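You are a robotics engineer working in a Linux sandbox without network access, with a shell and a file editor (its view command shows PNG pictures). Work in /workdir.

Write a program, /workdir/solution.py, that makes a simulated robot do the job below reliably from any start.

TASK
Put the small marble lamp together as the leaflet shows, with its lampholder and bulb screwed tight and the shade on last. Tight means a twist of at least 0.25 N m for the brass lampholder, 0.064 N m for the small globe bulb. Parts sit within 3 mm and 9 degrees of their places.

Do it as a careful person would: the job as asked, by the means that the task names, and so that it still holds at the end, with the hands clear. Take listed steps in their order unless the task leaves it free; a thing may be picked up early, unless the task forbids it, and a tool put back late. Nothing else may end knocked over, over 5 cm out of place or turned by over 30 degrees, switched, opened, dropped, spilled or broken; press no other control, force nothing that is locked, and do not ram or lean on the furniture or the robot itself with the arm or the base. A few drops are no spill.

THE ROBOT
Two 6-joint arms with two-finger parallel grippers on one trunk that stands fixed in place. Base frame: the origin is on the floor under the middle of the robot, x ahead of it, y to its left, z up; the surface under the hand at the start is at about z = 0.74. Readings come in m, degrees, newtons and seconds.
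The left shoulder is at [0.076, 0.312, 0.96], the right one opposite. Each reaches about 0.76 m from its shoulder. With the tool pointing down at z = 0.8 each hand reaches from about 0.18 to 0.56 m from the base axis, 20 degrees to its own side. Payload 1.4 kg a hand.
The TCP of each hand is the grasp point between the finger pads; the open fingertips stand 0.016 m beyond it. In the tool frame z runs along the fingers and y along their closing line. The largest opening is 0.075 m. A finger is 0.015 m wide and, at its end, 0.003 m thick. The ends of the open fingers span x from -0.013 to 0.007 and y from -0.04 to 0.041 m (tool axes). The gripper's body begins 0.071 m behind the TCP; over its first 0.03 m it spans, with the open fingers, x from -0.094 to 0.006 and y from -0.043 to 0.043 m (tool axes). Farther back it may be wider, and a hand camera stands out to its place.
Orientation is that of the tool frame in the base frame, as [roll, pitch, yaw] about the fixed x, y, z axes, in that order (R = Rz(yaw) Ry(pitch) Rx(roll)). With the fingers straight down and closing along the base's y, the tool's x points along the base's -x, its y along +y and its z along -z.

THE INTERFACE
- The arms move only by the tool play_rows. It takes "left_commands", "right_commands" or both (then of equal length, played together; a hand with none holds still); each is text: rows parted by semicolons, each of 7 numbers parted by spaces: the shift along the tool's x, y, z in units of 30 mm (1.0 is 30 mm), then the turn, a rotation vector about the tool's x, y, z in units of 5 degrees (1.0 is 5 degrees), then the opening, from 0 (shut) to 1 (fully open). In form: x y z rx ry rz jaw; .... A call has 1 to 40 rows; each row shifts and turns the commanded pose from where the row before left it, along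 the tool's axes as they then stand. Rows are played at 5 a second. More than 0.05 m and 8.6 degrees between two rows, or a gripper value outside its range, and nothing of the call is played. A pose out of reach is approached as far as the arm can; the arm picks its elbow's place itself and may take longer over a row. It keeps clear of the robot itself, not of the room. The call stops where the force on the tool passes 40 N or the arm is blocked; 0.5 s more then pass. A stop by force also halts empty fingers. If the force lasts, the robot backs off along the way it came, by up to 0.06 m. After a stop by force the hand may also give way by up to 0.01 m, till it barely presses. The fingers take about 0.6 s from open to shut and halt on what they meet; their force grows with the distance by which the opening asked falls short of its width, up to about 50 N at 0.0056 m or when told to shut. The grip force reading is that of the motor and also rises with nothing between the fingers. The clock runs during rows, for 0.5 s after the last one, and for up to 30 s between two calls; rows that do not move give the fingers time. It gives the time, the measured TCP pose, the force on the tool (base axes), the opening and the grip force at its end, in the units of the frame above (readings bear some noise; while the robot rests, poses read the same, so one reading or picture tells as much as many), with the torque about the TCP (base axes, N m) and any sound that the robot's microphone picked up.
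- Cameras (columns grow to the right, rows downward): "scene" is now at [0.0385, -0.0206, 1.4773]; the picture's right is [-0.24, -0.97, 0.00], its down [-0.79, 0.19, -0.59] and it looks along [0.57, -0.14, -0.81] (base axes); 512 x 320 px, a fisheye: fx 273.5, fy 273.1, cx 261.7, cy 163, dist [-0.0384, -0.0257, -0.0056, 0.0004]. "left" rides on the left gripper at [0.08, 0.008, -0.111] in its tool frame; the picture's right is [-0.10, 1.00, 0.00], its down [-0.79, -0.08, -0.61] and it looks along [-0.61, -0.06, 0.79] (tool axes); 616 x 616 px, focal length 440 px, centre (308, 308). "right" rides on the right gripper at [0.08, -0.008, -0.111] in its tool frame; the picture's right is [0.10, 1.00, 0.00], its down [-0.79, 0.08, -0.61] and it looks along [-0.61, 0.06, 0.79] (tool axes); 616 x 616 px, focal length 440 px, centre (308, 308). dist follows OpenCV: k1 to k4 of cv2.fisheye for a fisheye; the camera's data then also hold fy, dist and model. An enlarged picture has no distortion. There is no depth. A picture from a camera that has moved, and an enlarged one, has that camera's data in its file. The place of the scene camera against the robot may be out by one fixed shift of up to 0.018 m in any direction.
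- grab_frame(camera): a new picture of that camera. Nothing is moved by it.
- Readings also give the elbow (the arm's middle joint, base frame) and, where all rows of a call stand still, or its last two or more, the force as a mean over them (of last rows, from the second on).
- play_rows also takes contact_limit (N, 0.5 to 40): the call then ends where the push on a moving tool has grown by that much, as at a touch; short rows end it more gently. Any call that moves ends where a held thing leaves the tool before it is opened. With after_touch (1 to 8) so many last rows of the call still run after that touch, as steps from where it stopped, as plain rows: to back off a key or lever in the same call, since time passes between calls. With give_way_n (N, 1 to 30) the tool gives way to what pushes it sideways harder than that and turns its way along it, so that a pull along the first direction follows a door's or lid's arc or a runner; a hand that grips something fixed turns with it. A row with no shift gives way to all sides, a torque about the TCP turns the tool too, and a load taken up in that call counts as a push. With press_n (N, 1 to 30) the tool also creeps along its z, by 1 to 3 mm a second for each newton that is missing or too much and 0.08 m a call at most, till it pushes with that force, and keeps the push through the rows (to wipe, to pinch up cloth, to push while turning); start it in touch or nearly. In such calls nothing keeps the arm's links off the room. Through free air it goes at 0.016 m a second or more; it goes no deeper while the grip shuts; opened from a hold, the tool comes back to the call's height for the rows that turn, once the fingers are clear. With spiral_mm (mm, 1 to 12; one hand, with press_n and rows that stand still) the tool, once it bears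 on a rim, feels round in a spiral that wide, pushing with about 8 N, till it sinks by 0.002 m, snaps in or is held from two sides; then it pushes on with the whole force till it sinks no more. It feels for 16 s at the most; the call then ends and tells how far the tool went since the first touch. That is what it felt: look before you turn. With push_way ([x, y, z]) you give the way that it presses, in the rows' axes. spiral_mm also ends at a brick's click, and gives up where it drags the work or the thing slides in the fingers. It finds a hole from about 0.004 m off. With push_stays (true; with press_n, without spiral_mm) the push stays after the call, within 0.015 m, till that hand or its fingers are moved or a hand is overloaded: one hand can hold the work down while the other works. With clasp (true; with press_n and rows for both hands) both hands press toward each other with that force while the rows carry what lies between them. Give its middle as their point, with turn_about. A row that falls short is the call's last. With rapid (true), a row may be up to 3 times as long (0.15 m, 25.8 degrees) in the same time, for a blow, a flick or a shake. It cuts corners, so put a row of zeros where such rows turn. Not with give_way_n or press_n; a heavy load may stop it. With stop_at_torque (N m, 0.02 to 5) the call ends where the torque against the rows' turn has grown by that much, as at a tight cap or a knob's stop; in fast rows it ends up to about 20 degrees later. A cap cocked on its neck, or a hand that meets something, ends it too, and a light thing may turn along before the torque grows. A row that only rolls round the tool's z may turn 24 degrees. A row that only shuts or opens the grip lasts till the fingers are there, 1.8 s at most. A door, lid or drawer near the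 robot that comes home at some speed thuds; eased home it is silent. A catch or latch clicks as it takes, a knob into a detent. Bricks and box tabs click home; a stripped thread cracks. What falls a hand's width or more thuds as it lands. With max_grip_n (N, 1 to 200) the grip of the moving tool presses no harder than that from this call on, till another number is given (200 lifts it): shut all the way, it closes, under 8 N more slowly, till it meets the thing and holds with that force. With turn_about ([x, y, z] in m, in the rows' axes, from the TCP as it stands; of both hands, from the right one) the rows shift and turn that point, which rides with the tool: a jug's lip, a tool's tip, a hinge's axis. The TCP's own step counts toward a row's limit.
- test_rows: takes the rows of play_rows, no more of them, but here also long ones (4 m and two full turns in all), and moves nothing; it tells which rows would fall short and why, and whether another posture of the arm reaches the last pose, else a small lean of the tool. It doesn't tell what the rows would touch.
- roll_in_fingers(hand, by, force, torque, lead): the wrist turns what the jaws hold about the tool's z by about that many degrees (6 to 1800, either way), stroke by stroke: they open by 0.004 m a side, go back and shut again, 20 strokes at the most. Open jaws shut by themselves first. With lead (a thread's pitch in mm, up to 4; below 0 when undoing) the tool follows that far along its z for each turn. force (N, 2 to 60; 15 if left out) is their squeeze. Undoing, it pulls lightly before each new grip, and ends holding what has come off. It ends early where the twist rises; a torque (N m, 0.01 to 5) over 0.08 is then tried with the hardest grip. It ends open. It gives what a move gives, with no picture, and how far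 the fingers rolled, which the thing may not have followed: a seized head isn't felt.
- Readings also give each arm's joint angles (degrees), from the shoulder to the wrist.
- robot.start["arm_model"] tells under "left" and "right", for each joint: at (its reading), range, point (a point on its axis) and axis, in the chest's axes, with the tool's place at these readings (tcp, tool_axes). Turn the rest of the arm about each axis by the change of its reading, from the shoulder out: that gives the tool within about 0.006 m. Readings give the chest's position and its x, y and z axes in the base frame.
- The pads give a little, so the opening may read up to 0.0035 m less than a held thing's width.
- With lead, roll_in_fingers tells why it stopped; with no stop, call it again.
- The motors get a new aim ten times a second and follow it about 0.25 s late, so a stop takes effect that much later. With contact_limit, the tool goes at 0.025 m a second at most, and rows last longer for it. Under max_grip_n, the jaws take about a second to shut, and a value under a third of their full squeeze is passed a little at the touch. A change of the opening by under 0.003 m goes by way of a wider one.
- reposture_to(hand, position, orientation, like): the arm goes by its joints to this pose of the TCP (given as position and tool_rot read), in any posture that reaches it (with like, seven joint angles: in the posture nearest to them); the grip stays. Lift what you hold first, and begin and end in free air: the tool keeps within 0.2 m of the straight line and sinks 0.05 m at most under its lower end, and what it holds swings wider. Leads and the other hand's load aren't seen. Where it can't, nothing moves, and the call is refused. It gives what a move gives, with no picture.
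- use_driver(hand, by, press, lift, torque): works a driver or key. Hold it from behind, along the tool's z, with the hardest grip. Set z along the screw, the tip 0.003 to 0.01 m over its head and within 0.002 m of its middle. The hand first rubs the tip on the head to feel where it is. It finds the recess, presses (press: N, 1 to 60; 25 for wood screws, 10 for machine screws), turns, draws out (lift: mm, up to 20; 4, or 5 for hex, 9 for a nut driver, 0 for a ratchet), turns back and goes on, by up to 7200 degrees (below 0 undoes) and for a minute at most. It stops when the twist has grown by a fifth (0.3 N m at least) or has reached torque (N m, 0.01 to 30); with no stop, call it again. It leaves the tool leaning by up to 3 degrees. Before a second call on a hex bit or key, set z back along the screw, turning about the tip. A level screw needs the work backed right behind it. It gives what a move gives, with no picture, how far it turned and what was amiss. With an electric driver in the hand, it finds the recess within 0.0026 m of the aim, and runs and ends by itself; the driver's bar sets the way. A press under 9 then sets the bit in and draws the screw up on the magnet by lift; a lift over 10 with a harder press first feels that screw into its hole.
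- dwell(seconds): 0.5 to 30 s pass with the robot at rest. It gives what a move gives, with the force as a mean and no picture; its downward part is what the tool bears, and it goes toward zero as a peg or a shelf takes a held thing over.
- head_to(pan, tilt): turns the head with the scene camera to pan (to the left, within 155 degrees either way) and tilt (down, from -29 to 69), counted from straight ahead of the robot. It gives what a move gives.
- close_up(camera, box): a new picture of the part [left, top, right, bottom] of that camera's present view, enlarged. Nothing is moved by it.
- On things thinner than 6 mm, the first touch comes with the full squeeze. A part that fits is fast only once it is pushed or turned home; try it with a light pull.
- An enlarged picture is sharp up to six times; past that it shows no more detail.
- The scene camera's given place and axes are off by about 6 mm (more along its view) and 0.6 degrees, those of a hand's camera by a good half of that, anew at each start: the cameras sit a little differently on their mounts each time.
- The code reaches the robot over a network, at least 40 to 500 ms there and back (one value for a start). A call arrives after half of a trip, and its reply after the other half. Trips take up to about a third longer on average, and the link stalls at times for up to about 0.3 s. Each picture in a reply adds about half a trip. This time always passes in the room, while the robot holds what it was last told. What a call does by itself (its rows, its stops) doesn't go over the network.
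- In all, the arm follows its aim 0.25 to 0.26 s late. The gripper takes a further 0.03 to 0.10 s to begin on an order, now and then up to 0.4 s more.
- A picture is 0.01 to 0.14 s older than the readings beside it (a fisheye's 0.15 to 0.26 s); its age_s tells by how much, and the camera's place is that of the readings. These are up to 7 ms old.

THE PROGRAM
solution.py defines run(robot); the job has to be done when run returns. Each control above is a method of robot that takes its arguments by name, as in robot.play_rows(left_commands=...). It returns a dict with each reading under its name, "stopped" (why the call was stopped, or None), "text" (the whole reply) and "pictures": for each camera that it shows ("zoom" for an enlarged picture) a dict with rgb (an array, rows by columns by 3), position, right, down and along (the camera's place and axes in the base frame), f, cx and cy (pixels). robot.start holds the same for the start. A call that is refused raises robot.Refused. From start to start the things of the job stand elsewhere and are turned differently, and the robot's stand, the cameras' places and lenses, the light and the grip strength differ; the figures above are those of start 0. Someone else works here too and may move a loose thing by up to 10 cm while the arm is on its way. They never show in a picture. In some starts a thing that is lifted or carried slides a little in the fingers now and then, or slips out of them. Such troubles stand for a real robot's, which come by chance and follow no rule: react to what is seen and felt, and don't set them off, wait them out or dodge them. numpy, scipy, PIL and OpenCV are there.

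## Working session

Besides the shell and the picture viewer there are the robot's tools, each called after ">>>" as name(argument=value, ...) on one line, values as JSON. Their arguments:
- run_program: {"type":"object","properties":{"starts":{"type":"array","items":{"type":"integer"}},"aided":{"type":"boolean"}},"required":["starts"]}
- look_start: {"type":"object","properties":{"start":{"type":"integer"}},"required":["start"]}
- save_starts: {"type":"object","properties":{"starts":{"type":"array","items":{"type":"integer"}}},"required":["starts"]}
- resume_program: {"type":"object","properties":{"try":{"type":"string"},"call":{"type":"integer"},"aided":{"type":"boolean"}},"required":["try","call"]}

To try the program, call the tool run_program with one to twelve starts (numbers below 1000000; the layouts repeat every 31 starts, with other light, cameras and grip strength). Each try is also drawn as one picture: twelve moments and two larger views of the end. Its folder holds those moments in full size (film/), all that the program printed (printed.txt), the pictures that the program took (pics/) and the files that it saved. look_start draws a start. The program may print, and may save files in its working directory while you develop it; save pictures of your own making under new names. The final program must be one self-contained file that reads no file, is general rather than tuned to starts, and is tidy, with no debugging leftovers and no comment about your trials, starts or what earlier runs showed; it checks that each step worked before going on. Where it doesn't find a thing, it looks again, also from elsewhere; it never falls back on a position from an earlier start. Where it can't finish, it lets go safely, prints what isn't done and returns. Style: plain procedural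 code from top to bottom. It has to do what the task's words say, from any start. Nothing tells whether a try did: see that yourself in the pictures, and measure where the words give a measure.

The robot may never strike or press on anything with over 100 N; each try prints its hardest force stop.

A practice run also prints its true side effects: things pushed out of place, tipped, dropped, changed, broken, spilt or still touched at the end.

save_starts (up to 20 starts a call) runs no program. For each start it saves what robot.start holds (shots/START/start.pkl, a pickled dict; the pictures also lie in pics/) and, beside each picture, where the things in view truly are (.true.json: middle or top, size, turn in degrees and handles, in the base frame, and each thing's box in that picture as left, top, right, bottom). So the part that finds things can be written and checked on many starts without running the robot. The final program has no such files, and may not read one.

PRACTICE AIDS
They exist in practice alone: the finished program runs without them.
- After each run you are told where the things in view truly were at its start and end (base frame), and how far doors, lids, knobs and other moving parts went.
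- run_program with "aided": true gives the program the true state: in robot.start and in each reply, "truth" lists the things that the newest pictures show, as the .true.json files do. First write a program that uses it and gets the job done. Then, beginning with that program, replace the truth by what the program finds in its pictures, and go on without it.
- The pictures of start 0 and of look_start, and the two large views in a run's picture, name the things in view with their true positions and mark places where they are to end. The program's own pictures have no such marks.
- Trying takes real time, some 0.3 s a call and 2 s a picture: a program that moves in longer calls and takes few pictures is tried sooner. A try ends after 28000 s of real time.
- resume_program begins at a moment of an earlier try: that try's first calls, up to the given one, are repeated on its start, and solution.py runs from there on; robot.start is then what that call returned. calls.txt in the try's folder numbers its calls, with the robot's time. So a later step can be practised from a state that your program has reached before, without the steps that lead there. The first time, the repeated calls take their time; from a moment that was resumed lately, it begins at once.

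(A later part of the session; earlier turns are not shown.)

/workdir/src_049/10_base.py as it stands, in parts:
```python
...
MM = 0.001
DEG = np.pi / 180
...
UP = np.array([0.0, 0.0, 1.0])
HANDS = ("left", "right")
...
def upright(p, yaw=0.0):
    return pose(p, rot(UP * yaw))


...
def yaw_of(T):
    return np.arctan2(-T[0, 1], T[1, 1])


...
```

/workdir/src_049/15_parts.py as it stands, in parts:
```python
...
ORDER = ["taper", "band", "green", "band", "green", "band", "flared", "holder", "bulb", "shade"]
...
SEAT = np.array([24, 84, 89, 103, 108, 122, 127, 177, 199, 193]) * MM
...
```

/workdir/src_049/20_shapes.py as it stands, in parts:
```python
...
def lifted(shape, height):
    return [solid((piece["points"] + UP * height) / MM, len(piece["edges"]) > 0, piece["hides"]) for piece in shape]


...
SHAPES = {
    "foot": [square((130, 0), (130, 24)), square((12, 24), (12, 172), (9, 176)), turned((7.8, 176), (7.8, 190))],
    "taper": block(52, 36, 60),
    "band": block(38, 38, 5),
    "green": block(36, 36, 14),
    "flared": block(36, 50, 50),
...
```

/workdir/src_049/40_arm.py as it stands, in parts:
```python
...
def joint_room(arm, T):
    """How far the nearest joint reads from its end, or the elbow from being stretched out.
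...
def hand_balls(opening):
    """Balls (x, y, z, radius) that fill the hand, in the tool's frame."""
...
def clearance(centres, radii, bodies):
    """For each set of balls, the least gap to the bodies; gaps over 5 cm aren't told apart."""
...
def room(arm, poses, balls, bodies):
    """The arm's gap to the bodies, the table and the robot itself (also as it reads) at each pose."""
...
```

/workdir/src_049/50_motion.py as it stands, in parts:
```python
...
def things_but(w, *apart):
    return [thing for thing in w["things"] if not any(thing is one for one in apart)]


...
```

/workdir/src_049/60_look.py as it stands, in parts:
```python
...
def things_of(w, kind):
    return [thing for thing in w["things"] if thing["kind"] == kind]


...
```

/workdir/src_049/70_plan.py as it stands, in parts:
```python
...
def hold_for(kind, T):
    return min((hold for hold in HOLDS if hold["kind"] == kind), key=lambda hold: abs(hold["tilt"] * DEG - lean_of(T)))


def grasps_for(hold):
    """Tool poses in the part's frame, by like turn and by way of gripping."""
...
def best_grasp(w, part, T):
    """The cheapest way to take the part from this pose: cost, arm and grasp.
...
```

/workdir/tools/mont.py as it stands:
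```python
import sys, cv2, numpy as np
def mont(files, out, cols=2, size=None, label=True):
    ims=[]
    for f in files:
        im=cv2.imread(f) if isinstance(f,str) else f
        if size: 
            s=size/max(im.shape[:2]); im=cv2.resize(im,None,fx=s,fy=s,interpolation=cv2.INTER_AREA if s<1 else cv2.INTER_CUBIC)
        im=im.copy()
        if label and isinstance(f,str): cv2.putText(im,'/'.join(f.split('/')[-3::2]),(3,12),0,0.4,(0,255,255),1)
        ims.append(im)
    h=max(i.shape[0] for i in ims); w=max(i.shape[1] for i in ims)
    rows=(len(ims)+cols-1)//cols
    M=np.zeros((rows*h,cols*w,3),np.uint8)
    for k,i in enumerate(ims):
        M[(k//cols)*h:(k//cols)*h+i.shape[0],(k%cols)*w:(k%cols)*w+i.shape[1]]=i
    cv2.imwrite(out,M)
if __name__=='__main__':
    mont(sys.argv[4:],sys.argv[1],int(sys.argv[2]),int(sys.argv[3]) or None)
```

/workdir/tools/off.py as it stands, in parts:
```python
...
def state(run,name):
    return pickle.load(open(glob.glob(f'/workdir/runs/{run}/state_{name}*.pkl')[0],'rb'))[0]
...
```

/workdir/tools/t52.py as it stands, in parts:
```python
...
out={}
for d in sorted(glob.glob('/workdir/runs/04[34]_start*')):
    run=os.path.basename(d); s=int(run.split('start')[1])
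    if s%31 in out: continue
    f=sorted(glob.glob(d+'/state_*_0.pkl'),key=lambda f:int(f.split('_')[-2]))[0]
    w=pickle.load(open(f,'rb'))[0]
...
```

>>> run_program(starts=[26,27,28,29,30,199,200,201,225,226,228,230], aided=true)

```text
start 26: the program ran to its end; ended at 1138 s after 804 calls; force stops 0; side effects: none; picture: runs/050_start26/film.png
truly, at the start (base frame, m): tall marble taper middle [0.472, -0.062, 0.77], turned 88.0 degrees; brass band middle [0.44, 0.365, 0.757], turned -90.0 degrees; brass band middle [0.44, 0.295, 0.757], turned -90.0 degrees; brass band middle [0.44, 0.225, 0.757], turned -90.0 degrees; green marble block middle [0.329, 0.179, 0.747], turned -170.0 degrees; green marble block middle [0.52, 0.279, 0.747], turned 64.0 degrees; flared marble block middle [0.374, -0.141, 0.765], turned -111.0 degrees; small linen lampshade middle [0.29, -0.449, 0.785], turned 94.0 degrees; brass lampholder middle [0.2, 0.07, 0.759], turned 178.0 degrees; small globe bulb middle [0.192, -0.305, 0.772], turned -111.0 degrees; marble lamp foot middle [0.355, 0.02, 0.835], turned -90.0 degrees; leaflet middle [0.7, 0.04, 0.873], turned -94.0 degrees
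truly, at the end (base frame, m): tall marble taper middle [0.355, 0.02, 0.794], turned 90.0 degrees; flared marble block middle [0.355, 0.02, 0.892], turned -1.0 degrees; small linen lampshade middle [0.354, 0.019, 0.978], turned -95.0 degrees; brass lampholder middle [0.355, 0.02, 0.936], turned -143.0 degrees; small globe bulb middle [0.355, 0.02, 0.971], turned -126.0 degrees
The holder is tight: 0.53 N m, against 0.08 N m running free.
The bulb is tight: 0.33 N m, against 0.06 N m running free.
After 9 of 10 parts: the shade isn't where it should be.
The lamp is put together.

start 27: the program ran to its end; ended at 934 s after 758 calls; force stops 0; side effects: none; picture: runs/050_start27/film.png
truly, at the start (base frame, m): tall marble taper middle [0.411, 0.329, 0.77], turned 7.0 degrees; brass band middle [0.54, 0.315, 0.757], turned -90.0 degrees; brass band middle [0.54, 0.245, 0.757], turned -90.0 degrees; brass band middle [0.54, 0.175, 0.757], turned -90.0 degrees; green marble block middle [0.634, 0.227, 0.747], turned -140.0 degrees; green marble block middle [0.425, 0.238, 0.747], turned 49.0 degrees; flared marble block middle [0.342, -0.24, 0.765], turned -73.0 degrees; small linen lampshade middle [0.593, -0.344, 0.785], turned -152.0 degrees; brass lampholder middle [0.585, -0.175, 0.759], turned 37.0 degrees; small globe bulb middle [0.332, -0.332, 0.772], turned -79.0 degrees; marble lamp foot middle [0.455, -0.03, 0.835], turned -90.0 degrees
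truly, at the end (base frame, m): tall marble taper middle [0.455, -0.03, 0.794], turned -91.0 degrees; brass band middle [0.455, -0.03, 0.864], turned 180.0 degrees; brass band middle [0.455, -0.03, 0.845], turned -180.0 degrees; brass band middle [0.455, -0.03, 0.826], turned 180.0 degrees; green marble block middle [0.455, -0.029, 0.855], turned 90.0 degrees; green marble block middle [0.455, -0.03, 0.836], turned 0.0 degrees; flared marble block middle [0.455, -0.03, 0.892], turned 89.0 degrees; small linen lampshade middle [0.454, -0.031, 0.978], turned -90.0 degrees; brass lampholder middle [0.455, -0.03, 0.936], turned 125.0 degrees; small globe bulb middle [0.455, -0.03, 0.971], turned 53.0 degrees
After 2 of 10 parts: the green isn't where it should be.
The holder is tight: 0.57 N m, against 0.07 N m running free.
The bulb is tight: 0.30 N m, against 0.05 N m running free.
The lamp is put together.

start 28: the program ran to its end; ended at 571 s after 372 calls; force stops 0; side effects: none; picture: runs/050_start28/film.png
truly, at the start (base frame, m): tall marble taper middle [0.387, 0.384, 0.77], turned 132.0 degrees; brass band middle [0.59, 0.315, 0.757], turned -90.0 degrees; brass band middle [0.59, 0.245, 0.757], turned -90.0 degrees; brass band middle [0.59, 0.175, 0.757], turned -90.0 degrees; green marble block middle [0.462, 0.136, 0.747], turned 0.0 degrees; green marble block middle [0.625, -0.054, 0.747], turned 85.0 degrees; flared marble block middle [0.51, -0.171, 0.765], turned -65.0 degrees; small linen lampshade middle [0.6, -0.386, 0.785], turned 25.0 degrees; brass lampholder middle [0.353, -0.2, 0.759], turned 97.0 degrees; small globe bulb middle [0.342, -0.347, 0.772], turned -166.0 degrees; marble lamp foot middle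 [0.505, -0.03, 0.835], turned -90.0 degrees
truly, at the end (base frame, m): tall marble taper middle [0.505, -0.03, 0.794], turned 90.0 degrees; brass band middle [0.505, -0.03, 0.826], turned 180.0 degrees; brass band middle [0.505, -0.03, 0.845], turned -180.0 degrees; brass band middle [0.59, 0.175, 0.757], turned -90.0 degrees; green marble block middle [0.505, -0.03, 0.836], turned 90.0 degrees; green marble block middle [0.625, -0.054, 0.747], turned 85.0 degrees; flared marble block middle [0.51, -0.171, 0.765], turned -65.0 degrees; small linen lampshade middle [0.6, -0.386, 0.785], turned 25.0 degrees; brass lampholder middle [0.353, -0.2, 0.759], turned 97.0 degrees; small globe bulb middle [0.342, -0.347, 0.772], turned -166.0 degrees
After 4 of 10 parts: no hand can take the green.
After 4 of 10 parts: no hand can take the green.
After 4 of 10 parts: no hand can take the green.
After 4 of 10 parts: no hand can take the green.
After 4 of 10 parts: no hand can take the green.
After 4 of 10 parts: no hand can take the green.
After 4 of 10 parts: no hand can take the green.
After 4 of 10 parts: no hand can take the green.
After 4 of 10 parts: no hand can take the green.
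After 4 of 10 parts: no hand can take the green.
After 4 of 10 parts: no hand can take the green.
After 4 of 10 parts: no hand can take the green.
Not fitted: green, band, flared, holder, bulb, shade.

start 29: the program ran to its end; ended at 956 s after 752 calls; force stops 0; side effects: none; picture: runs/050_start29/film.png
truly, at the start (base frame, m): tall marble taper middle [0.606, 0.115, 0.77], turned -8.0 degrees; brass band middle [0.54, 0.265, 0.757], turned -90.0 degrees; brass band middle [0.54, 0.195, 0.757], turned -90.0 degrees; brass band middle [0.54, 0.125, 0.757], turned -90.0 degrees; green marble block middle [0.419, 0.192, 0.747], turned 62.0 degrees; green marble block middle [0.303, -0.052, 0.747], turned 68.0 degrees; flared marble block middle [0.529, -0.435, 0.765], turned -49.0 degrees; small linen lampshade middle [0.559, -0.264, 0.785], turned -17.0 degrees; brass lampholder middle [0.351, -0.361, 0.759], turned 88.0 degrees; small globe bulb middle [0.442, -0.433, 0.772], turned 38.0 degrees; marble lamp foot middle [0.455, -0.08, 0.835], turned -90.0 degrees
truly, at the end (base frame, m): tall marble taper middle [0.455, -0.081, 0.794], turned -91.0 degrees; brass band middle [0.455, -0.08, 0.826], turned 180.0 degrees; brass band middle [0.455, -0.08, 0.845], turned 180.0 degrees; brass band middle [0.455, -0.08, 0.864], turned 179.0 degrees; green marble block middle [0.455, -0.081, 0.836], turned 90.0 degrees; green marble block middle [0.455, -0.081, 0.855], turned 89.0 degrees; flared marble block middle [0.455, -0.08, 0.892], turned -1.0 degrees; small linen lampshade middle [0.455, -0.082, 0.978], turned 30.0 degrees; brass lampholder middle [0.455, -0.08, 0.936], turned -164.0 degrees; small globe bulb middle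 [0.455, -0.08, 0.971], turned -161.0 degrees
The holder is tight: 0.44 N m, against 0.07 N m running free.
The bulb is tight: 0.23 N m, against 0.06 N m running free.
The lamp is put together.

start 30: the program ran to its end; ended at 1016 s after 716 calls; force stops 0; side effects: none; picture: runs/050_start30/film.png
truly, at the start (base frame, m): tall marble taper middle [0.439, 0.152, 0.77], turned 41.0 degrees; brass band middle [0.54, 0.215, 0.757], turned -90.0 degrees; brass band middle [0.54, 0.145, 0.757], turned -90.0 degrees; brass band middle [0.54, 0.075, 0.757], turned -90.0 degrees; green marble block middle [0.514, 0.001, 0.747], turned 130.0 degrees; green marble block middle [0.397, -0.008, 0.747], turned 168.0 degrees; flared marble block middle [0.521, -0.238, 0.765], turned 5.0 degrees; small linen lampshade middle [0.34, -0.393, 0.785], turned -46.0 degrees; brass lampholder middle [0.303, -0.156, 0.759], turned -139.0 degrees; small globe bulb middle [0.484, -0.486, 0.772], turned 2.0 degrees; marble lamp foot middle [0.455, -0.13, 0.835], turned -90.0 degrees
truly, at the end (base frame, m): tall marble taper middle [0.455, -0.131, 0.794], turned 0.0 degrees; brass band middle [0.455, -0.13, 0.845], turned 180.0 degrees; brass band middle [0.455, -0.13, 0.864], turned -180.0 degrees; brass band middle [0.455, -0.13, 0.826], turned -1.0 degrees; green marble block middle [0.455, -0.131, 0.855], turned 179.0 degrees; green marble block middle [0.455, -0.131, 0.836], turned -91.0 degrees; small linen lampshade middle [0.457, -0.13, 0.978], turned 32.0 degrees; brass lampholder middle [0.455, -0.13, 0.936], turned -136.0 degrees; small globe bulb middle [0.455, -0.13, 0.971], turned 19.0 degrees; model shelf middle [0.405, 0.855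, 0.757], turned 0.0 degrees
The holder is tight: 0.50 N m, against 0.06 N m running free.
The bulb is tight: 0.33 N m, against 0.05 N m running free.
The lamp is put together.

start 199: the program ran to its end; ended at 859 s after 709 calls; force stops 0; side effects: none; picture: runs/050_start199/film.png
truly, at the start (base frame, m): tall marble taper middle [0.609, -0.007, 0.77], turned -150.0 degrees; brass band middle [0.54, 0.315, 0.757], turned -90.0 degrees; brass band middle [0.54, 0.245, 0.757], turned -90.0 degrees; brass band middle [0.54, 0.175, 0.757], turned -90.0 degrees; green marble block middle [0.284, 0.158, 0.747], turned -2.0 degrees; green marble block middle [0.357, 0.354, 0.747], turned 179.0 degrees; flared marble block middle [0.413, -0.268, 0.765], turned -94.0 degrees; small linen lampshade middle [0.549, -0.297, 0.785], turned -86.0 degrees; brass lampholder middle [0.314, 0.047, 0.759], turned -127.0 degrees; small globe bulb middle [0.556, -0.171, 0.772], turned 69.0 degrees
truly, at the end (base frame, m): tall marble taper middle [0.455, -0.03, 0.794], turned 180.0 degrees; brass band middle [0.455, -0.03, 0.864], turned 179.0 degrees; brass band middle [0.455, -0.031, 0.845], turned 180.0 degrees; brass band middle [0.455, -0.03, 0.826], turned 180.0 degrees; green marble block middle [0.455, -0.03, 0.836], turned 0.0 degrees; flared marble block middle [0.455, -0.03, 0.892], turned 0.0 degrees; small linen lampshade middle [0.453, -0.03, 0.978], turned 31.0 degrees; brass lampholder middle [0.455, -0.03, 0.936], turned -130.0 degrees; small globe bulb middle [0.455, -0.03, 0.971], turned 174.0 degrees
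The holder is tight: 0.81 N m, against 0.08 N m running free.
The bulb is tight: 0.46 N m, against 0.06 N m running free.
The lamp is put together.

start 200: the program ran to its end; ended at 1111 s after 773 calls; force stops 0; side effects: none; picture: runs/050_start200/film.png
truly, at the start (base frame, m): tall marble taper middle [0.357, 0.011, 0.77], turned 121.0 degrees; brass band middle [0.44, 0.215, 0.757], turned -90.0 degrees; brass band middle [0.44, 0.145, 0.757], turned -90.0 degrees; brass band middle [0.44, 0.075, 0.757], turned -90.0 degrees; green marble block middle [0.39, 0.315, 0.747], turned -39.0 degrees; green marble block middle [0.274, 0.116, 0.747], turned 88.0 degrees; flared marble block middle [0.47, -0.084, 0.765], turned 58.0 degrees; small linen lampshade middle [0.29, -0.342, 0.785], turned -107.0 degrees; brass lampholder middle [0.21, -0.183, 0.759], turned 132.0 degrees; small globe bulb middle [0.471, -0.468, 0.772], turned 138.0 degrees; marble lamp foot middle [0.355, -0.13, 0.835], turned -90.0 degrees; leaflet middle [0.656, 0.005, 0.873], turned -81.0 degrees
truly, at the end (base frame, m): tall marble taper middle [0.355, -0.131, 0.794], turned 89.0 degrees; brass band middle [0.355, -0.131, 0.826], turned 180.0 degrees; green marble block middle [0.355, -0.131, 0.836], turned -90.0 degrees; flared marble block middle [0.355, -0.13, 0.892], turned 89.0 degrees; small linen lampshade middle [0.354, -0.129, 0.978], turned 31.0 degrees; brass lampholder middle [0.355, -0.13, 0.936], turned 107.0 degrees; small globe bulb middle [0.355, -0.13, 0.971], turned -57.0 degrees; model shelf middle [0.305, 0.855, 0.757], turned 0.0 degrees; model end panel middle [0.43, 0.837, 0.782], turned -180.0 degrees
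After 7 of 10 parts: the right arm stopped: stopped in row 1 (right hand): the held thing left the tool; the commanded pose is now the measured one.
The holder is tight: 0.44 N m, against 0.06 N m running free.
The bulb is tight: 0.33 N m, against 0.05 N m running free.
The lamp is put together.

start 201: the program ran to its end; ended at 1187 s after 786 calls; force stops 0; side effects: none; picture: runs/050_start201/film.png
truly, at the start (base frame, m): tall marble taper middle [0.389, 0.455, 0.77], turned -42.0 degrees; brass band middle [0.44, 0.315, 0.757], turned -90.0 degrees; brass band middle [0.44, 0.245, 0.757], turned -90.0 degrees; brass band middle [0.44, 0.175, 0.757], turned -90.0 degrees; green marble block middle [0.306, 0.228, 0.747], turned -160.0 degrees; green marble block middle [0.511, 0.063, 0.747], turned -115.0 degrees; flared marble block middle [0.221, -0.028, 0.765], turned 107.0 degrees; small linen lampshade middle [0.464, -0.434, 0.785], turned 100.0 degrees; brass lampholder middle [0.21, -0.223, 0.759], turned 4.0 degrees; small globe bulb middle [0.386, -0.162, 0.772], turned 179.0 degrees; marble lamp foot middle [0.355, -0.03, 0.835], turned -90.0 degrees; leaflet middle [0.681, -0.084, 0.873], turned -83.0 degrees
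truly, at the end (base frame, m): tall marble taper middle [0.355, -0.03, 0.794], turned -91.0 degrees; flared marble block middle [0.355, -0.03, 0.892], turned 90.0 degrees; small linen lampshade middle [0.354, -0.031, 0.978], turned -94.0 degrees; brass lampholder middle [0.355, -0.03, 0.936], turned 23.0 degrees; small globe bulb middle [0.355, -0.03, 0.971], turned -105.0 degrees
After 1 of 10 parts: the left arm stopped: stopped in row 12 (left hand): the held thing left the tool; the commanded pose is now the measured one.
The holder is tight: 0.50 N m, against 0.06 N m running free.
The bulb is tight: 0.30 N m, against 0.06 N m running free.
The lamp is put together.

start 225: the program ran to its end; ended at 957 s after 744 calls; force stops 0; side effects: none; picture: runs/050_start225/film.png
truly, at the start (base frame, m): tall marble taper middle [0.329, 0.054, 0.77], turned -63.0 degrees; brass band middle [0.54, 0.315, 0.757], turned -90.0 degrees; brass band middle [0.54, 0.175, 0.757], turned -90.0 degrees; green marble block middle [0.45, 0.119, 0.747], turned -141.0 degrees; green marble block middle [0.317, 0.16, 0.747], turned 4.0 degrees; flared marble block middle [0.489, -0.159, 0.765], turned 68.0 degrees; small linen lampshade middle [0.474, -0.317, 0.785], turned 40.0 degrees; brass lampholder middle [0.314, -0.201, 0.759], turned 89.0 degrees; small globe bulb middle [0.286, -0.413, 0.772], turned 170.0 degrees; marble lamp foot middle [0.455, -0.03, 0.835], turned -90.0 degrees
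truly, at the end (base frame, m): tall marble taper middle [0.455, -0.03, 0.794], turned -91.0 degrees; brass band middle [0.455, -0.03, 0.864], turned 180.0 degrees; brass band middle [0.455, -0.03, 0.826], turned 179.0 degrees; brass band middle [0.455, -0.03, 0.845], turned 180.0 degrees; green marble block middle [0.455, -0.03, 0.855], turned -90.0 degrees; green marble block middle [0.455, -0.03, 0.836], turned -1.0 degrees; flared marble block middle [0.455, -0.03, 0.892], turned 179.0 degrees; small linen lampshade middle [0.455, -0.03, 0.978], turned 151.0 degrees; brass lampholder middle [0.455, -0.03, 0.936], turned -136.0 degrees; small globe bulb middle [0.455, -0.03, 0.971], turned -8.0 degrees
The holder is tight: 0.37 N m, against 0.07 N m running free.
The bulb is tight: 0.39 N m, against 0.06 N m running free.
The lamp is put together.

start 226: the program ran to its end; ended at 976 s after 736 calls; force stops 0; side effects: none; picture: runs/050_start226/film.png
truly, at the start (base frame, m): tall marble taper middle [0.345, 0.125, 0.77], turned -117.0 degrees; brass band middle [0.54, 0.315, 0.757], turned -90.0 degrees; brass band middle [0.54, 0.245, 0.757], turned -90.0 degrees; brass band middle [0.54, 0.175, 0.757], turned -90.0 degrees; green marble block middle [0.455, 0.266, 0.747], turned -163.0 degrees; green marble block middle [0.394, 0.402, 0.747], turned -165.0 degrees; flared marble block middle [0.342, 0.034, 0.765], turned 6.0 degrees; small linen lampshade middle [0.588, -0.354, 0.785], turned -151.0 degrees; brass lampholder middle [0.319, -0.074, 0.759], turned -84.0 degrees; small globe bulb middle [0.344, -0.29, 0.772], turned -163.0 degrees; marble lamp foot middle [0.455, -0.03, 0.835], turned -90.0 degrees
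truly, at the end (base frame, m): tall marble taper middle [0.455, -0.03, 0.794], turned -90.0 degrees; brass band middle [0.455, -0.03, 0.826], turned 180.0 degrees; brass band middle [0.455, -0.03, 0.845], turned 180.0 degrees; green marble block middle [0.455, -0.03, 0.836], turned 89.0 degrees; flared marble block middle [0.455, -0.03, 0.892], turned 0.0 degrees; small linen lampshade middle [0.455, -0.029, 0.978], turned -90.0 degrees; brass lampholder middle [0.455, -0.03, 0.936], turned -52.0 degrees; small globe bulb middle [0.455, -0.03, 0.971], turned -29.0 degrees
The holder is tight: 0.44 N m, against 0.08 N m running free.
The bulb is tight: 0.32 N m, against 0.05 N m running free.
The lamp is put together.

start 228: the program ran to its end; ended at 1032 s after 733 calls; force stops 0; side effects: none; picture: runs/050_start228/film.png
truly, at the start (base frame, m): tall marble taper middle [0.278, -0.011, 0.77], turned -151.0 degrees; brass band middle [0.49, 0.265, 0.757], turned -90.0 degrees; brass band middle [0.49, 0.195, 0.757], turned -90.0 degrees; brass band middle [0.49, 0.125, 0.757], turned -90.0 degrees; green marble block middle [0.517, 0.012, 0.747], turned -166.0 degrees; green marble block middle [0.247, 0.143, 0.747], turned 159.0 degrees; flared marble block middle [0.364, 0.058, 0.765], turned -8.0 degrees; small linen lampshade middle [0.531, -0.497, 0.785], turned 91.0 degrees; brass lampholder middle [0.255, -0.219, 0.759], turned -101.0 degrees; small globe bulb middle [0.496, -0.212, 0.772], turned -25.0 degrees
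truly, at the end (base frame, m): tall marble taper middle [0.405, -0.08, 0.794], turned 180.0 degrees; brass band middle [0.405, -0.08, 0.826], turned 180.0 degrees; brass band middle [0.405, -0.08, 0.864], turned 179.0 degrees; green marble block middle [0.405, -0.08, 0.855], turned 179.0 degrees; green marble block middle [0.405, -0.08, 0.836], turned 179.0 degrees; small linen lampshade middle [0.403, -0.08, 0.978], turned 151.0 degrees; brass lampholder middle [0.405, -0.08, 0.936], turned -127.0 degrees; small globe bulb middle [0.405, -0.08, 0.971], turned 81.0 degrees; model shelf middle [0.355, 0.905, 0.757], turned 0.0 degrees
The holder is tight: 0.44 N m, against 0.07 N m running free.
The bulb is tight: 0.36 N m, against 0.05 N m running free.
The lamp is put together.

start 230: the program ran to its end; ended at 1027 s after 738 calls; force stops 0; side effects: none; picture: runs/050_start230/film.png
truly, at the start (base frame, m): tall marble taper middle [0.609, -0.007, 0.77], turned -150.0 degrees; brass band middle [0.54, 0.245, 0.757], turned -90.0 degrees; brass band middle [0.54, 0.175, 0.757], turned -90.0 degrees; green marble block middle [0.284, 0.158, 0.747], turned -2.0 degrees; green marble block middle [0.357, 0.355, 0.747], turned 179.0 degrees; flared marble block middle [0.413, -0.268, 0.765], turned -94.0 degrees; small linen lampshade middle [0.549, -0.297, 0.785], turned -86.0 degrees; brass lampholder middle [0.314, 0.047, 0.759], turned -127.0 degrees; small globe bulb middle [0.556, -0.171, 0.772], turned 69.0 degrees; marble lamp foot middle [0.455, -0.03, 0.835], turned -90.0 degrees
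truly, at the end (base frame, m): tall marble taper middle [0.455, -0.03, 0.794], turned 179.0 degrees; brass band middle [0.455, -0.03, 0.864], turned 179.0 degrees; brass band middle [0.455, -0.03, 0.845], turned 180.0 degrees; brass band middle [0.455, -0.03, 0.826], turned 179.0 degrees; green marble block middle [0.455, -0.03, 0.836], turned 90.0 degrees; flared marble block middle [0.455, -0.03, 0.892], turned -1.0 degrees; small linen lampshade middle [0.453, -0.03, 0.978], turned 29.0 degrees; brass lampholder middle [0.455, -0.03, 0.936], turned -130.0 degrees; small globe bulb middle [0.455, -0.03, 0.971], turned 173.0 degrees
After 2 of 10 parts: the green isn't where it should be.
The holder is tight: 0.80 N m, against 0.08 N m running free.
The bulb is tight: 0.54 N m, against 0.06 N m running free.
The lamp is put together.
```

```bash
cd /workdir/tools; cat > t53.py <<'E'
from off import *
out={}
for d in sorted(glob.glob('/workdir/runs/04[34]_start*')+glob.glob('/workdir/runs/050_start*')):
    run=os.path.basename(d); s=int(run.split('start')[1])
    if s%31 in out: continue
    f=sorted(glob.glob(d+'/state_*_0.pkl'),key=lambda f:int(f.split('_')[-2]))[0]
    out[s%31]=pickle.load(open(f,'rb'))[0]
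pickle.dump(out,open('/tmp/layouts.pkl','wb'))
for k,w in sorted(out.items()):
    F=w['lamp']['T'][:2,3]
    print(f"{k:2d}",(F*1000).round().astype(int),*[f"{t['kind'][:2]}{tuple(int(v) for v in ((t['T'][:2,3]-F)*100).round())}".replace(' ','') for kind in ('leaflet','tray','taper','green','flared','holder','bulb','shade','ring') for t in things_of(w,kind)])
w=state('050_start28','*trouble')
g=things_of(w,'green')[0]; print(g['T'][:3,3],yaw_of(g['T'])/DEG)
hold=hold_for('green',g['T']); G=grasps_for(hold); tools=g['T']@G
for h in HANDS:
    arm=w[h]
    for i in range(4):
        print(h,i,round(yaw_of(tools[i,0])/DEG)); 
        print('  j',(joint_room(arm,tools[i])/DEG).round())
        for nm,b in (('all',things_but(w,g)),('foot',[w['lamp']]),('leaf',things_of(w,'leaflet'))):
            print('  ',nm,(room(arm,tools[i],hand_balls(0.058),b)/MM).round().clip(-99))
E
python3 t53.py
```

```text
 0 [453 -32] le(33,-13) tr(9,28) ta(16,17) gr(23,26) gr(-12,35) fl(-15,-11) ho(10,-13) bu(-11,-46) sh(7,-28) ri(-6,-36)
 1 [403  16] le(36,6) tr(9,28) ta(2,45) gr(21,25) gr(-15,7) fl(-14,-2) ho(-17,-26) bu(-9,-11) sh(20,-28) ri(-6,-36)
 2 [354  72] le(31,-1) tr(8,28) ta(13,7) gr(23,36) gr(-1,21) fl(-7,-18) ho(5,-17) bu(-12,-30) sh(15,-39) ri(-5,-36)
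 3 [404 -79] le(30,-8) tr(8,28) ta(6,46) gr(-9,36) gr(13,8) fl(-13,-3) ho(-14,-29) bu(-15,-37) sh(6,-26) ri(-5,-36)
 4 [355 -81] le(32,10) tr(9,28) ta(-1,14) gr(-5,25) gr(-3,32) fl(-7,-23) ho(-9,-14) bu(18,-38) sh(8,-20) ri(-6,-36)
 5 [405 -80] le(31,-11) tr(9,28) ta(-6,45) gr(-9,32) gr(-2,29) fl(-7,18) ho(-15,3) bu(-16,-34) sh(6,-17) ri(-5,-36)
 6 [ 405 -127] le(30,4) tr(8,28) ta(-9,21) gr(-6,43) gr(-16,0) fl(-12,-17) ho(7,-12) bu(-4,-25) sh(13,-30) ri(-5,-36)
 7 [455  21] le(36,4) tr(9,28) ta(-11,34) gr(-1,33) gr(-6,19) fl(-13,15) ho(-12,-7) bu(-14,-19) sh(2,-24) ri(-5,-36)
 8 [453 -33] le(30,5) tr(9,28) ta(-12,8) gr(-14,19) gr(0,15) fl(3,-13) ho(-14,-17) bu(-17,-38) sh(2,-29) ri(-6,-36)
 9 [454 -31] le(31,7) tr(9,28) ta(-11,16) gr(-6,43) gr(0,30) fl(-11,6) ho(-14,-4) bu(-11,-26) sh(13,-32) ri(-5,-36)
10 [403 -30] le(33,1) tr(9,28) ta(-14,34) gr(-2,25) gr(-12,26) fl(-13,5) ho(-8,-16) bu(-14,-7) sh(16,-35) ri(-5,-36)
11 [403 -81] le(33,-10) tr(9,28) ta(-13,7) gr(-16,22) gr(11,9) fl(-4,14) ho(-15,-14) bu(9,-13) sh(12,-41) ri(-6,-36)
12 [404 -80] le(35,-9) tr(9,28) ta(-15,16) gr(-13,6) gr(-6,43) fl(19,3) ho(15,-7) bu(-5,-26) sh(10,-34) ri(-5,-36)
13 [454 -30] le(34,-10) tr(9,28) ta(15,2) gr(-17,19) gr(-10,39) fl(-4,-24) ho(-14,8) bu(10,-14) sh(9,-27) ri(-5,-36)
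14 [ 355 -130] le(30,14) tr(9,28) ta(0,14) gr(3,45) gr(-8,25) fl(12,5) ho(-15,-5) bu(12,-34) sh(-6,-21) ri(-5,-36)
15 [353 -31] le(33,-5) tr(9,28) ta(3,49) gr(16,9) gr(-5,26) fl(-13,0) ho(-14,-19) bu(3,-13) sh(11,-40) ri(-5,-36)
26 [355  19] le(35,2) tr(9,28) ta(12,-8) gr(17,26) gr(-3,16) fl(2,-16) bu(-16,-32) sh(-6,-47) ri(-6,-36)
27 [454 -32] le(33,6) tr(9,28) ta(-4,36) gr(18,26) gr(-3,27) fl(-11,-21) ho(13,-15) bu(-12,-30) sh(14,-31) ri(-6,-36)
28 [504 -30] le(33,-1) tr(9,28) ta(-12,42) gr(12,-2) gr(-4,17) fl(1,-14) ho(-15,-17) bu(-16,-32) sh(10,-35) ri(-5,-36)
29 [454 -83] le(34,7) tr(9,27) ta(15,19) gr(-3,27) gr(-15,3) fl(7,-36) ho(-11,-28) bu(-2,-35) sh(10,-19) ri(-6,-36)
30 [ 456 -128] le(32,-4) tr(8,28) ta(-2,28) gr(-6,12) gr(6,13) fl(7,-11) ho(-15,-3) bu(3,-36) sh(-11,-27)
[ 0.6242 -0.0493  0.74  ] -5.754511551155603
left 0 -6
  j [-145. -139. -131. -124. -116. -107.  -99.  -90.  -81.  -72.  -63.  -54.  -45.  -36.  -27.  -18.  -10.   -2.    5.   12.   17.   22.   26.   28.]
   all [-65. -51. -36. -20.  -3.  13.  29.  25.  13.   2.  -7. -17. -17. -19. -15. -17. -25. -40. -39. -39. -33. -38. -42. -56.]
   foot [  2.  12.  22.  29.  32.  31.  31.  25.  13.   2.  -7. -17. -17. -19. -15. -17. -25. -40. -39. -39. -33. -38. -42. -56.]
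   leaf [-65. -51. -36. -20.  -3.  13.  29.  37.  46.  50.  50.  50.  50.  50.  50.  50.  40.  27.  13.  -1. -15. -29. -42. -56.]
left 1 84
  j [ -32.  -34.  -36.  -38.  -40.  -43.  -46.  -50.  -54.  -58.  -62.  -67.  -71.  -76.  -82.  -87.  -93.  -98. -104. -110. -116. -122. -127. -133.]
   all [  2.  11.  11.  13.  12.  15.  16.  17.  17.  16.  16.  16.  16.  15.  15.  15.  13.   8.  -7.  -6. -15. -29. -42. -56.]
   foot [  2.  11.  11.  13.  12.  15.  16.  17.  17.  16.  16.  16.  16.  15.  15.  15.  13.   8.  -7.  -6. -15. -29. -42. -56.]
   leaf [  2.  12.  22.  29.  36.  42.  48.  50.  50.  50.  50.  50.  50.  50.  50.  50.  40.  27.  13.  -1. -15. -29. -42. -56.]
left 2 174
  j [ -37.  -36.  -36.  -35.  -35.  -35.  -35.  -35.  -44.  -53.  -62.  -71.  -80.  -89.  -98. -106. -115. -123. -131. -138. -145. -151. -157. -163.]
   all [-49. -41. -38. -42. -37. -25. -12.  -5.   3.  11.  20.  26.  22.  13.   1. -10. -19. -29. -37. -28. -35. -47. -59. -77.]
   foot [-49. -41. -38. -42. -37. -25. -12.  -5.   3.  11.  20.  26.  22.  31.  24.  24.  26.  27.  13.  -1. -15. -29. -42. -56.]
   leaf [  2.  12.  22.  29.  36.  42.  48.  50.  50.  50.  50.  37.  25.  13.   1. -10. -19. -29. -37. -28. -35. -47. -59. -77.]
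left 3 -96
  j [-113. -107. -102.  -97.  -92.  -87.  -82.  -77.  -72.  -67.  -63.  -58.  -54.  -50.  -46.  -42.  -39.  -36.  -33.  -30.  -27.  -24.  -21.  -18.]
   all [  2.   5.   4.   3.   3.  12.  13.  13.  14.  14.  15.  15.  16.  16.  16.  15.  13.  13.  13.  -1. -15. -29. -42. -56.]
   foot [  2.   5.   4.   3.   3.  12.  13.  13.  14.  14.  15.  15.  16.  16.  16.  15.  13.  13.  13.  -1. -15. -29. -42. -56.]
   leaf [  2.  12.  22.  29.  36.  42.  48.  50.  50.  50.  50.  50.  50.  50.  50.  50.  40.  27.  13.  -1. -15. -29. -42. -56.]
right 0 -6
  j [-123. -116. -109. -101.  -93.  -85.  -77.  -68.  -60.  -51.  -42.  -33.  -24.  -16.   -7.    1.    9.   17.   24.   30.   35.   40.   43.   38.]
   all [-72. -58. -43. -28. -12.   5.  22.  25.  13.   2.  -7. -17. -17. -19. -15. -17. -16. -26. -34. -39. -33. -41. -42. -56.]
   foot [  2.  12.  22.  29.  36.  39.  33.  25.  13.   2.  -7. -17. -17. -19. -15. -17. -16. -26. -34. -39. -33. -41. -42. -56.]
   leaf [-72. -58. -43. -28. -12.   5.  22.  37.  46.  50.  50.  50.  50.  50.  50.  50.  40.  27.  13.  -1. -15. -29. -42. -56.]
right 1 84
  j [-97. -91. -85. -80. -74. -69. -63. -58. -52. -47. -42. -37. -32. -27. -23. -18. -14. -11.  -7.  -4.  -1.   2.   6.   9.]
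   all [-21. -21. -21. -12.  -5.   2.  16.  17.  17.  16.  16.  16.  16.  15.  15.  15.  13.  11.   8.  -1. -15. -29. -42. -56.]
   foot [-21. -21. -21. -12.  -5.   2.  16.  17.  17.  16.  16.  16.  16.  15.  15.  15.  13.  11.   8.  -1. -15. -29. -42. -56.]
   leaf [  2.  12.  22.  29.  36.  42.  48.  50.  50.  50.  50.  50.  50.  50.  50.  50.  40.  27.  13.  -1. -15. -29. -42. -56.]
right 2 174
  j [ -30.  -29.  -29.  -28.  -28.  -28.  -29.  -29.  -30.  -32.  -41.  -50.  -58.  -67.  -76.  -84.  -93. -101. -108. -115. -122. -129. -135. -140.]
   all [-49. -41. -38. -39. -33. -22. -12.  -5.   3.  11.  20.  26.  25.  13.   1. -10. -19. -29. -37. -28. -40. -51. -69. -87.]
   foot [-49. -41. -38. -39. -33. -22. -12.  -5.   3.  11.  20.  26.  30.  31.  36.  40.  40.  27.  13.  -1. -15. -29. -42. -56.]
   leaf [  2.  12.  22.  29.  36.  42.  48.  50.  50.  50.  50.  37.  25.  13.   1. -10. -19. -29. -37. -28. -40. -51. -69. -87.]
right 3 -96
  j [  -7.   -8.  -11.  -13.  -16.  -20.  -23.  -27.  -32.  -36.  -41.  -46.  -52.  -57.  -63.  -69.  -75.  -81.  -87.  -93.  -99. -105. -111. -116.]
   all [  2.   5.   5.   6.   8.  12.  13.  13.  14.  14.  15.  15.  16.  16.  16.   6.  -0.  -8. -16. -26. -30. -29. -42. -56.]
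   foot [  2.   5.   5.   6.   8.  12.  13.  13.  14.  14.  15.  15.  16.  16.  16.   6.  -0.  -8. -16. -26. -30. -29. -42. -56.]
   leaf [  2.  12.  22.  29.  36.  42.  48.  50.  50.  50.  50.  50.  50.  50.  50.  50.  40.  27.  13.  -1. -15. -29. -42. -56.]
```

View /workdir/runs/050_start28/film.png

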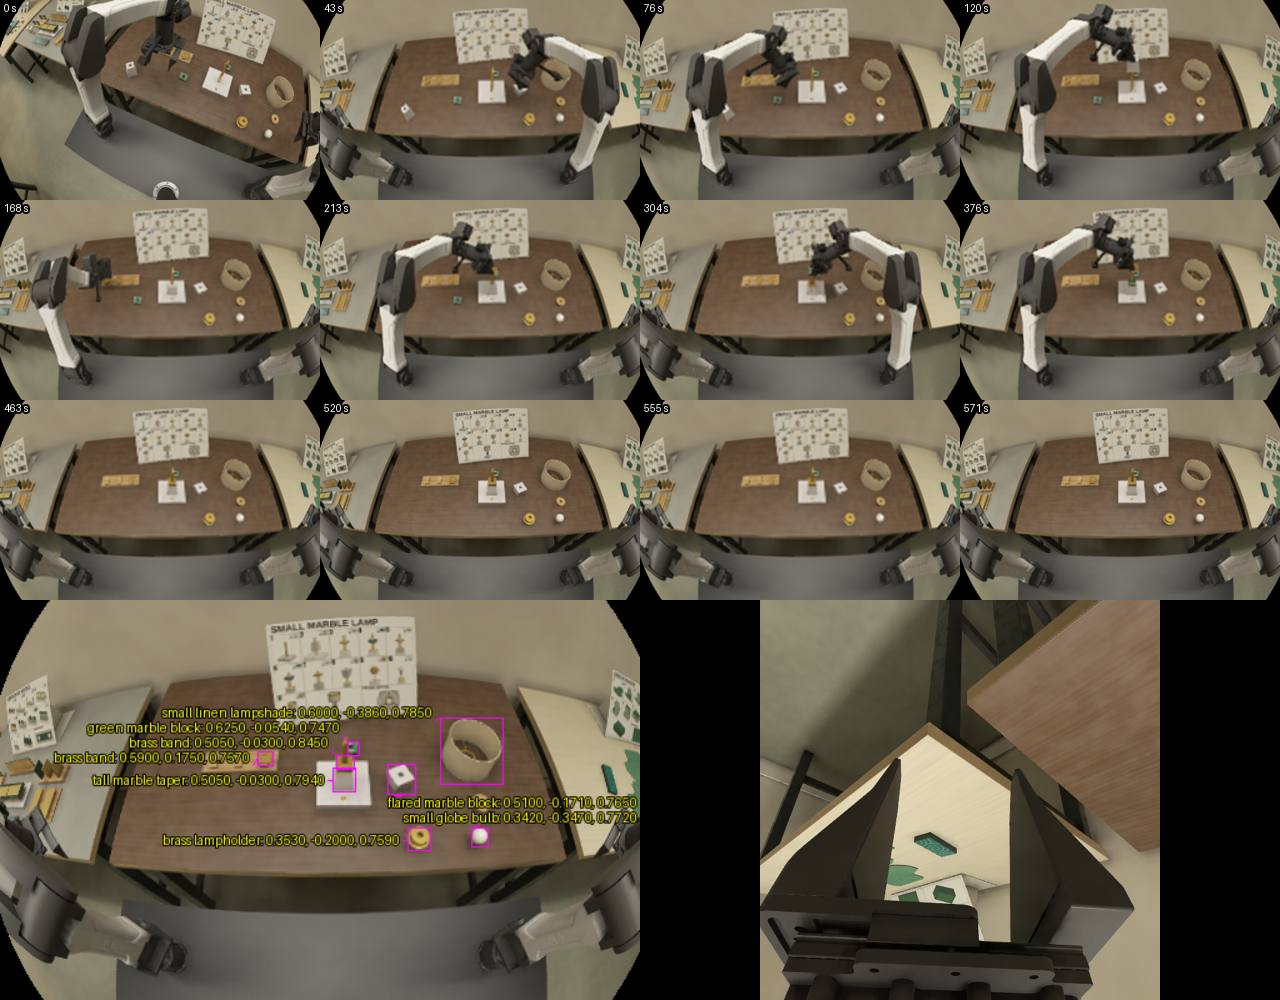

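```bash
cd /workdir/tools; cat > synth.py <<'E'
from off import *
import copy
L=pickle.load(open('/tmp/layouts.pkl','rb'))
RNG={'taper':(-0.08,0.5),'green':(-0.08,0.5),'flared':(-0.4,0.2),'holder':(-0.45,0.1),'bulb':(-0.5,0.0),'shade':(-0.48,-0.1)}
RAD={'taper':0.035,'green':0.024,'flared':0.033,'holder':0.028,'bulb':0.02,'shade':0.075}
def layout(seed):
    r=np.random.default_rng(seed); src=L[r.choice(list(L))]
    w={h:copy.deepcopy(src[h]) for h in HANDS}; w.update(done=0,tried=[],troubles=[])
    F=L[r.choice(list(L))]['lamp']['T'][:3,3]
    mk=lambda k,d,yaw=0:{'kind':k,'shape':SHAPES[k],'T':upright(F+[*d,0],yaw)}
    w['lamp']=mk('foot',(0,0))
    th=[w['lamp'],mk('leaflet',(r.uniform(.3,.36),r.uniform(-.14,.14)),r.uniform(-9,9)*DEG),mk('tray',(.085,.275)),mk('ring',(-.055,-.36))]
    for k in ('shade','taper','green','green','flared','holder','bulb'):
        while 1:
            d=(r.uniform(-.17+(k=='shade')*.055,.235),r.uniform(*RNG[k])); p=F+[*d,0]
            if min(np.hypot(p[0]-.06,p[1]-s*.3) for s in (1,-1))>.64 or abs(p[1])>.52: continue
            if clearance(np.array([[p+UP*z for z in (.004,.02)]]),np.full(2,RAD[k]),th)[0]>.024: break
        th.append(mk(k,d,r.uniform(-np.pi,np.pi) if k=='shade' else r.uniform(-.78,.78)*(k not in('holder','bulb'))))
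    w['things']=th
    return w
def steps(w):
    for step,kind in enumerate(ORDER):
        w['done']=step
        if kind!='band':
            ch=[(*best_grasp(w,p,p['T']),p) for p in things_of(w,kind)]
            best=min(ch,key=lambda e:e[0]); yield best
            w['things']=things_but(w,best[-1])
        w['lamp']['shape']=w['lamp']['shape']+lifted(SHAPES[kind],SEAT[step])
if __name__=='__main__':
    for seed in eval(sys.argv[1]):
        w=layout(seed);F=w['lamp']['T'][:2,3]
        for c,arm,*_,p in steps(w):
            if c>10: print(seed,p['kind'],f"{c:.1f}",arm['name'],F.round(2),(p['T'][:2,3]-F).round(3),p['T'][:2,3].round(3),round(yaw_of(p['T'])/DEG),flush=True)
E
export OMP_NUM_THREADS=1 OPENBLAS_NUM_THREADS=1; time (python3 synth.py "range(0,120)" > /tmp/s1.txt & python3 synth.py "range(120,240)" > /tmp/s2.txt; wait); cat /tmp/s1.txt /tmp/s2.txt | sort -k2,2 -k3,3g
```

```text
105 bulb 12.0 right [ 0.35 -0.08] [-0.157 -0.056] [ 0.198 -0.137] 0
130 bulb 12.0 right [ 0.35 -0.03] [-0.142 -0.347] [ 0.211 -0.378] 0
148 bulb 12.0 right [ 0.35 -0.08] [-0.163 -0.26 ] [ 0.192 -0.341] 0
211 bulb 12.0 right [ 0.35 -0.03] [-0.16  -0.292] [ 0.193 -0.323] 0
42 bulb 12.0 right [0.35 0.02] [-0.158 -0.282] [ 0.197 -0.262] 0
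231 bulb 12.9 left [0.35 0.07] [-0.16  -0.019] [0.194 0.053] 0
98 bulb 13.2 right [ 0.45 -0.08] [ 0.2   -0.368] [ 0.653 -0.451] 0
19 bulb 13.3 right [ 0.36 -0.13] [-0.145 -0.086] [ 0.211 -0.216] 0
28 bulb 16.3 right [ 0.45 -0.03] [ 0.178 -0.093] [ 0.632 -0.124] 0
147 bulb 16.9 right [ 0.46 -0.13] [ 0.177 -0.367] [ 0.633 -0.495] 0
220 bulb 21.5 right [ 0.5  -0.03] [ 0.138 -0.176] [ 0.641 -0.206] 0
50 bulb inf left [0.35 0.02] [-0.169 -0.243] [ 0.186 -0.224] 0
121 flared 12.0 right [ 0.35 -0.08] [-0.14  -0.225] [ 0.215 -0.305] 12
135 flared 12.0 right [0.35 0.07] [-0.147 -0.399] [ 0.207 -0.327] 38
181 flared 12.0 right [0.35 0.02] [-0.13  -0.277] [ 0.225 -0.257] 7
200 flared 12.0 right [ 0.35 -0.08] [-0.153 -0.237] [ 0.202 -0.318] 31
32 flared 12.0 right [0.46 0.02] [ 0.158 -0.23 ] [ 0.613 -0.209] -11
144 flared 12.1 right [0.35 0.02] [-0.138 -0.232] [ 0.216 -0.213] -14
87 flared 12.1 right [0.35 0.07] [-0.133 -0.397] [ 0.221 -0.325] 19
91 flared 23.0 left [ 0.45 -0.03] [0.147 0.016] [ 0.601 -0.015] 5
208 flared inf left [ 0.46 -0.13] [0.123 0.027] [ 0.579 -0.1  ] 7
147 green 11.9 right [ 0.46 -0.13] [ 0.197 -0.052] [ 0.653 -0.179] 37
107 green 12.0 left [ 0.35 -0.08] [-0.129  0.454] [0.226 0.373] -19
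135 green 12.0 left [0.35 0.07] [-0.155  0.306] [0.199 0.378] -6
154 green 12.0 left [ 0.4  -0.08] [-0.17   0.414] [0.234 0.335] 22
161 green 12.0 left [ 0.35 -0.03] [-0.15   0.416] [0.203 0.385] -5
165 green 12.0 left [ 0.35 -0.03] [-0.105  0.322] [0.248 0.291] 44
170 green 12.0 left [0.35 0.02] [-0.114  0.393] [0.24  0.412] -37
200 green 12.0 left [ 0.35 -0.08] [-0.152  0.447] [0.203 0.366] 2
225 green 12.0 left [ 0.4  -0.08] [-0.159  0.492] [0.245 0.413] -26
33 green 12.0 left [ 0.35 -0.03] [-0.162  0.225] [0.191 0.194] -6
33 green 12.0 left [ 0.35 -0.03] [-0.164  0.368] [0.189 0.337] 27
61 green 12.0 left [ 0.4  -0.08] [-0.122  0.323] [0.282 0.243] 40
7 green 12.0 left [ 0.35 -0.08] [-0.156  0.219] [0.199 0.138] -3
213 green 12.3 right [ 0.35 -0.08] [-0.158  0.181] [0.197 0.1  ] -42
18 green 12.4 left [ 0.36 -0.13] [-0.167  0.454] [0.188 0.325] -33
228 green 12.7 right [ 0.35 -0.08] [-0.139  0.049] [ 0.216 -0.032] 21
198 green 13.1 left [0.35 0.02] [-0.167  0.101] [0.188 0.12 ] 16
221 green 13.3 left [ 0.35 -0.03] [-0.153 -0.046] [ 0.2   -0.077] -14
42 green 13.5 right [0.35 0.02] [-0.152  0.009] [0.202 0.029] 16
6 green 13.7 left [0.35 0.07] [-0.151  0.04 ] [0.204 0.112] 31
108 green 14.8 left [ 0.45 -0.03] [0.195 0.135] [0.649 0.103] 23
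224 green 15.2 left [0.35 0.07] [-0.169  0.372] [0.186 0.443] 28
135 green 16.0 left [0.35 0.07] [-0.167  0.01 ] [0.188 0.081] -35
168 green 22.0 left [ 0.45 -0.03] [0.234 0.451] [0.688 0.42 ] -41
152 green inf left [ 0.45 -0.03] [0.162 0.051] [0.615 0.017] 4
198 green inf left [0.35 0.02] [-0.167 -0.003] [0.188 0.017] -43
207 green inf left [ 0.45 -0.03] [ 0.124 -0.01 ] [ 0.577 -0.04 ] 3
25 green inf left [0.46 0.02] [ 0.141 -0.071] [ 0.596 -0.05 ] -36
43 green inf left [ 0.35 -0.08] [-0.168  0.099] [0.187 0.018] 40
93 green inf left [ 0.46 -0.13] [0.151 0.086] [ 0.607 -0.042] 23
144 holder 12.0 right [0.35 0.02] [-0.16 -0.34] [ 0.195 -0.32 ] 0
50 holder 12.0 right [0.35 0.02] [-0.155 -0.353] [ 0.2   -0.333] 0
121 holder 12.9 right [ 0.35 -0.08] [-0.157 -0.013] [ 0.198 -0.093] 0
46 holder 17.3 right [ 0.45 -0.08] [ 0.051 -0.203] [ 0.504 -0.286] 0
19 holder 18.0 right [ 0.36 -0.13] [-0.155 -0.168] [ 0.2   -0.298] 0
21 holder 21.2 left [0.35 0.02] [-0.165 -0.095] [ 0.189 -0.076] 0
7 holder 34.3 right [ 0.35 -0.08] [-0.168  0.007] [ 0.186 -0.074] 0
140 taper 11.1 right [ 0.4  -0.03] [-0.168  0.371] [0.235 0.341] 0
109 taper 12.0 left [0.35 0.07] [-0.086  0.361] [0.268 0.433] 27
121 taper 12.0 left [ 0.35 -0.08] [-0.158  0.372] [0.197 0.291] 15
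124 taper 12.0 left [0.35 0.02] [-0.146  0.468] [0.209 0.488] -22
128 taper 12.0 left [ 0.35 -0.08] [-0.068  0.487] [0.287 0.407] -41
131 taper 12.0 left [ 0.35 -0.08] [-0.141  0.465] [0.214 0.385] -36
144 taper 12.0 left [0.35 0.02] [-0.143  0.387] [0.211 0.406] -29
146 taper 12.0 left [0.35 0.02] [-0.14   0.464] [0.214 0.484] -15
160 taper 12.0 left [0.35 0.07] [-0.166  0.196] [0.188 0.268] -3
190 taper 12.0 left [0.35 0.07] [-0.147  0.345] [0.207 0.417] -38
203 taper 12.0 left [0.35 0.02] [-0.092  0.336] [0.263 0.356] 22
211 taper 12.0 left [ 0.35 -0.03] [-0.116  0.364] [0.237 0.333] 41
230 taper 12.0 left [0.4  0.02] [-0.123  0.384] [0.281 0.4  ] -38
231 taper 12.0 left [0.35 0.07] [-0.094  0.162] [0.261 0.233] 32
25 taper 12.0 left [0.46 0.02] [-0.114  0.312] [0.341 0.333] 5
37 taper 12.0 left [ 0.4  -0.03] [-0.126  0.412] [0.277 0.382] 18
42 taper 12.0 left [0.35 0.02] [-0.078  0.242] [0.277 0.261] -39
52 taper 12.0 left [ 0.4  -0.08] [-0.138  0.49 ] [0.266 0.411] -39
67 taper 12.0 left [ 0.36 -0.13] [-0.165  0.394] [0.19  0.264] 32
70 taper 12.0 left [ 0.4  -0.08] [-0.169  0.375] [0.235 0.295] -24
76 taper 12.0 left [0.35 0.02] [-0.078  0.425] [0.277 0.444] 37
81 taper 12.0 left [ 0.35 -0.03] [-0.152  0.451] [0.201 0.42 ] 19
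33 taper 12.2 left [ 0.35 -0.03] [-0.15  -0.015] [ 0.203 -0.046] -14
87 taper 15.8 left [0.35 0.07] [-0.169 -0.052] [0.186 0.02 ] -37
191 taper inf left [ 0.46 -0.13] [ 0.141 -0.006] [ 0.596 -0.133] 6
real	2m21.369s
user	4m38.089s
sys	0m1.250s
```

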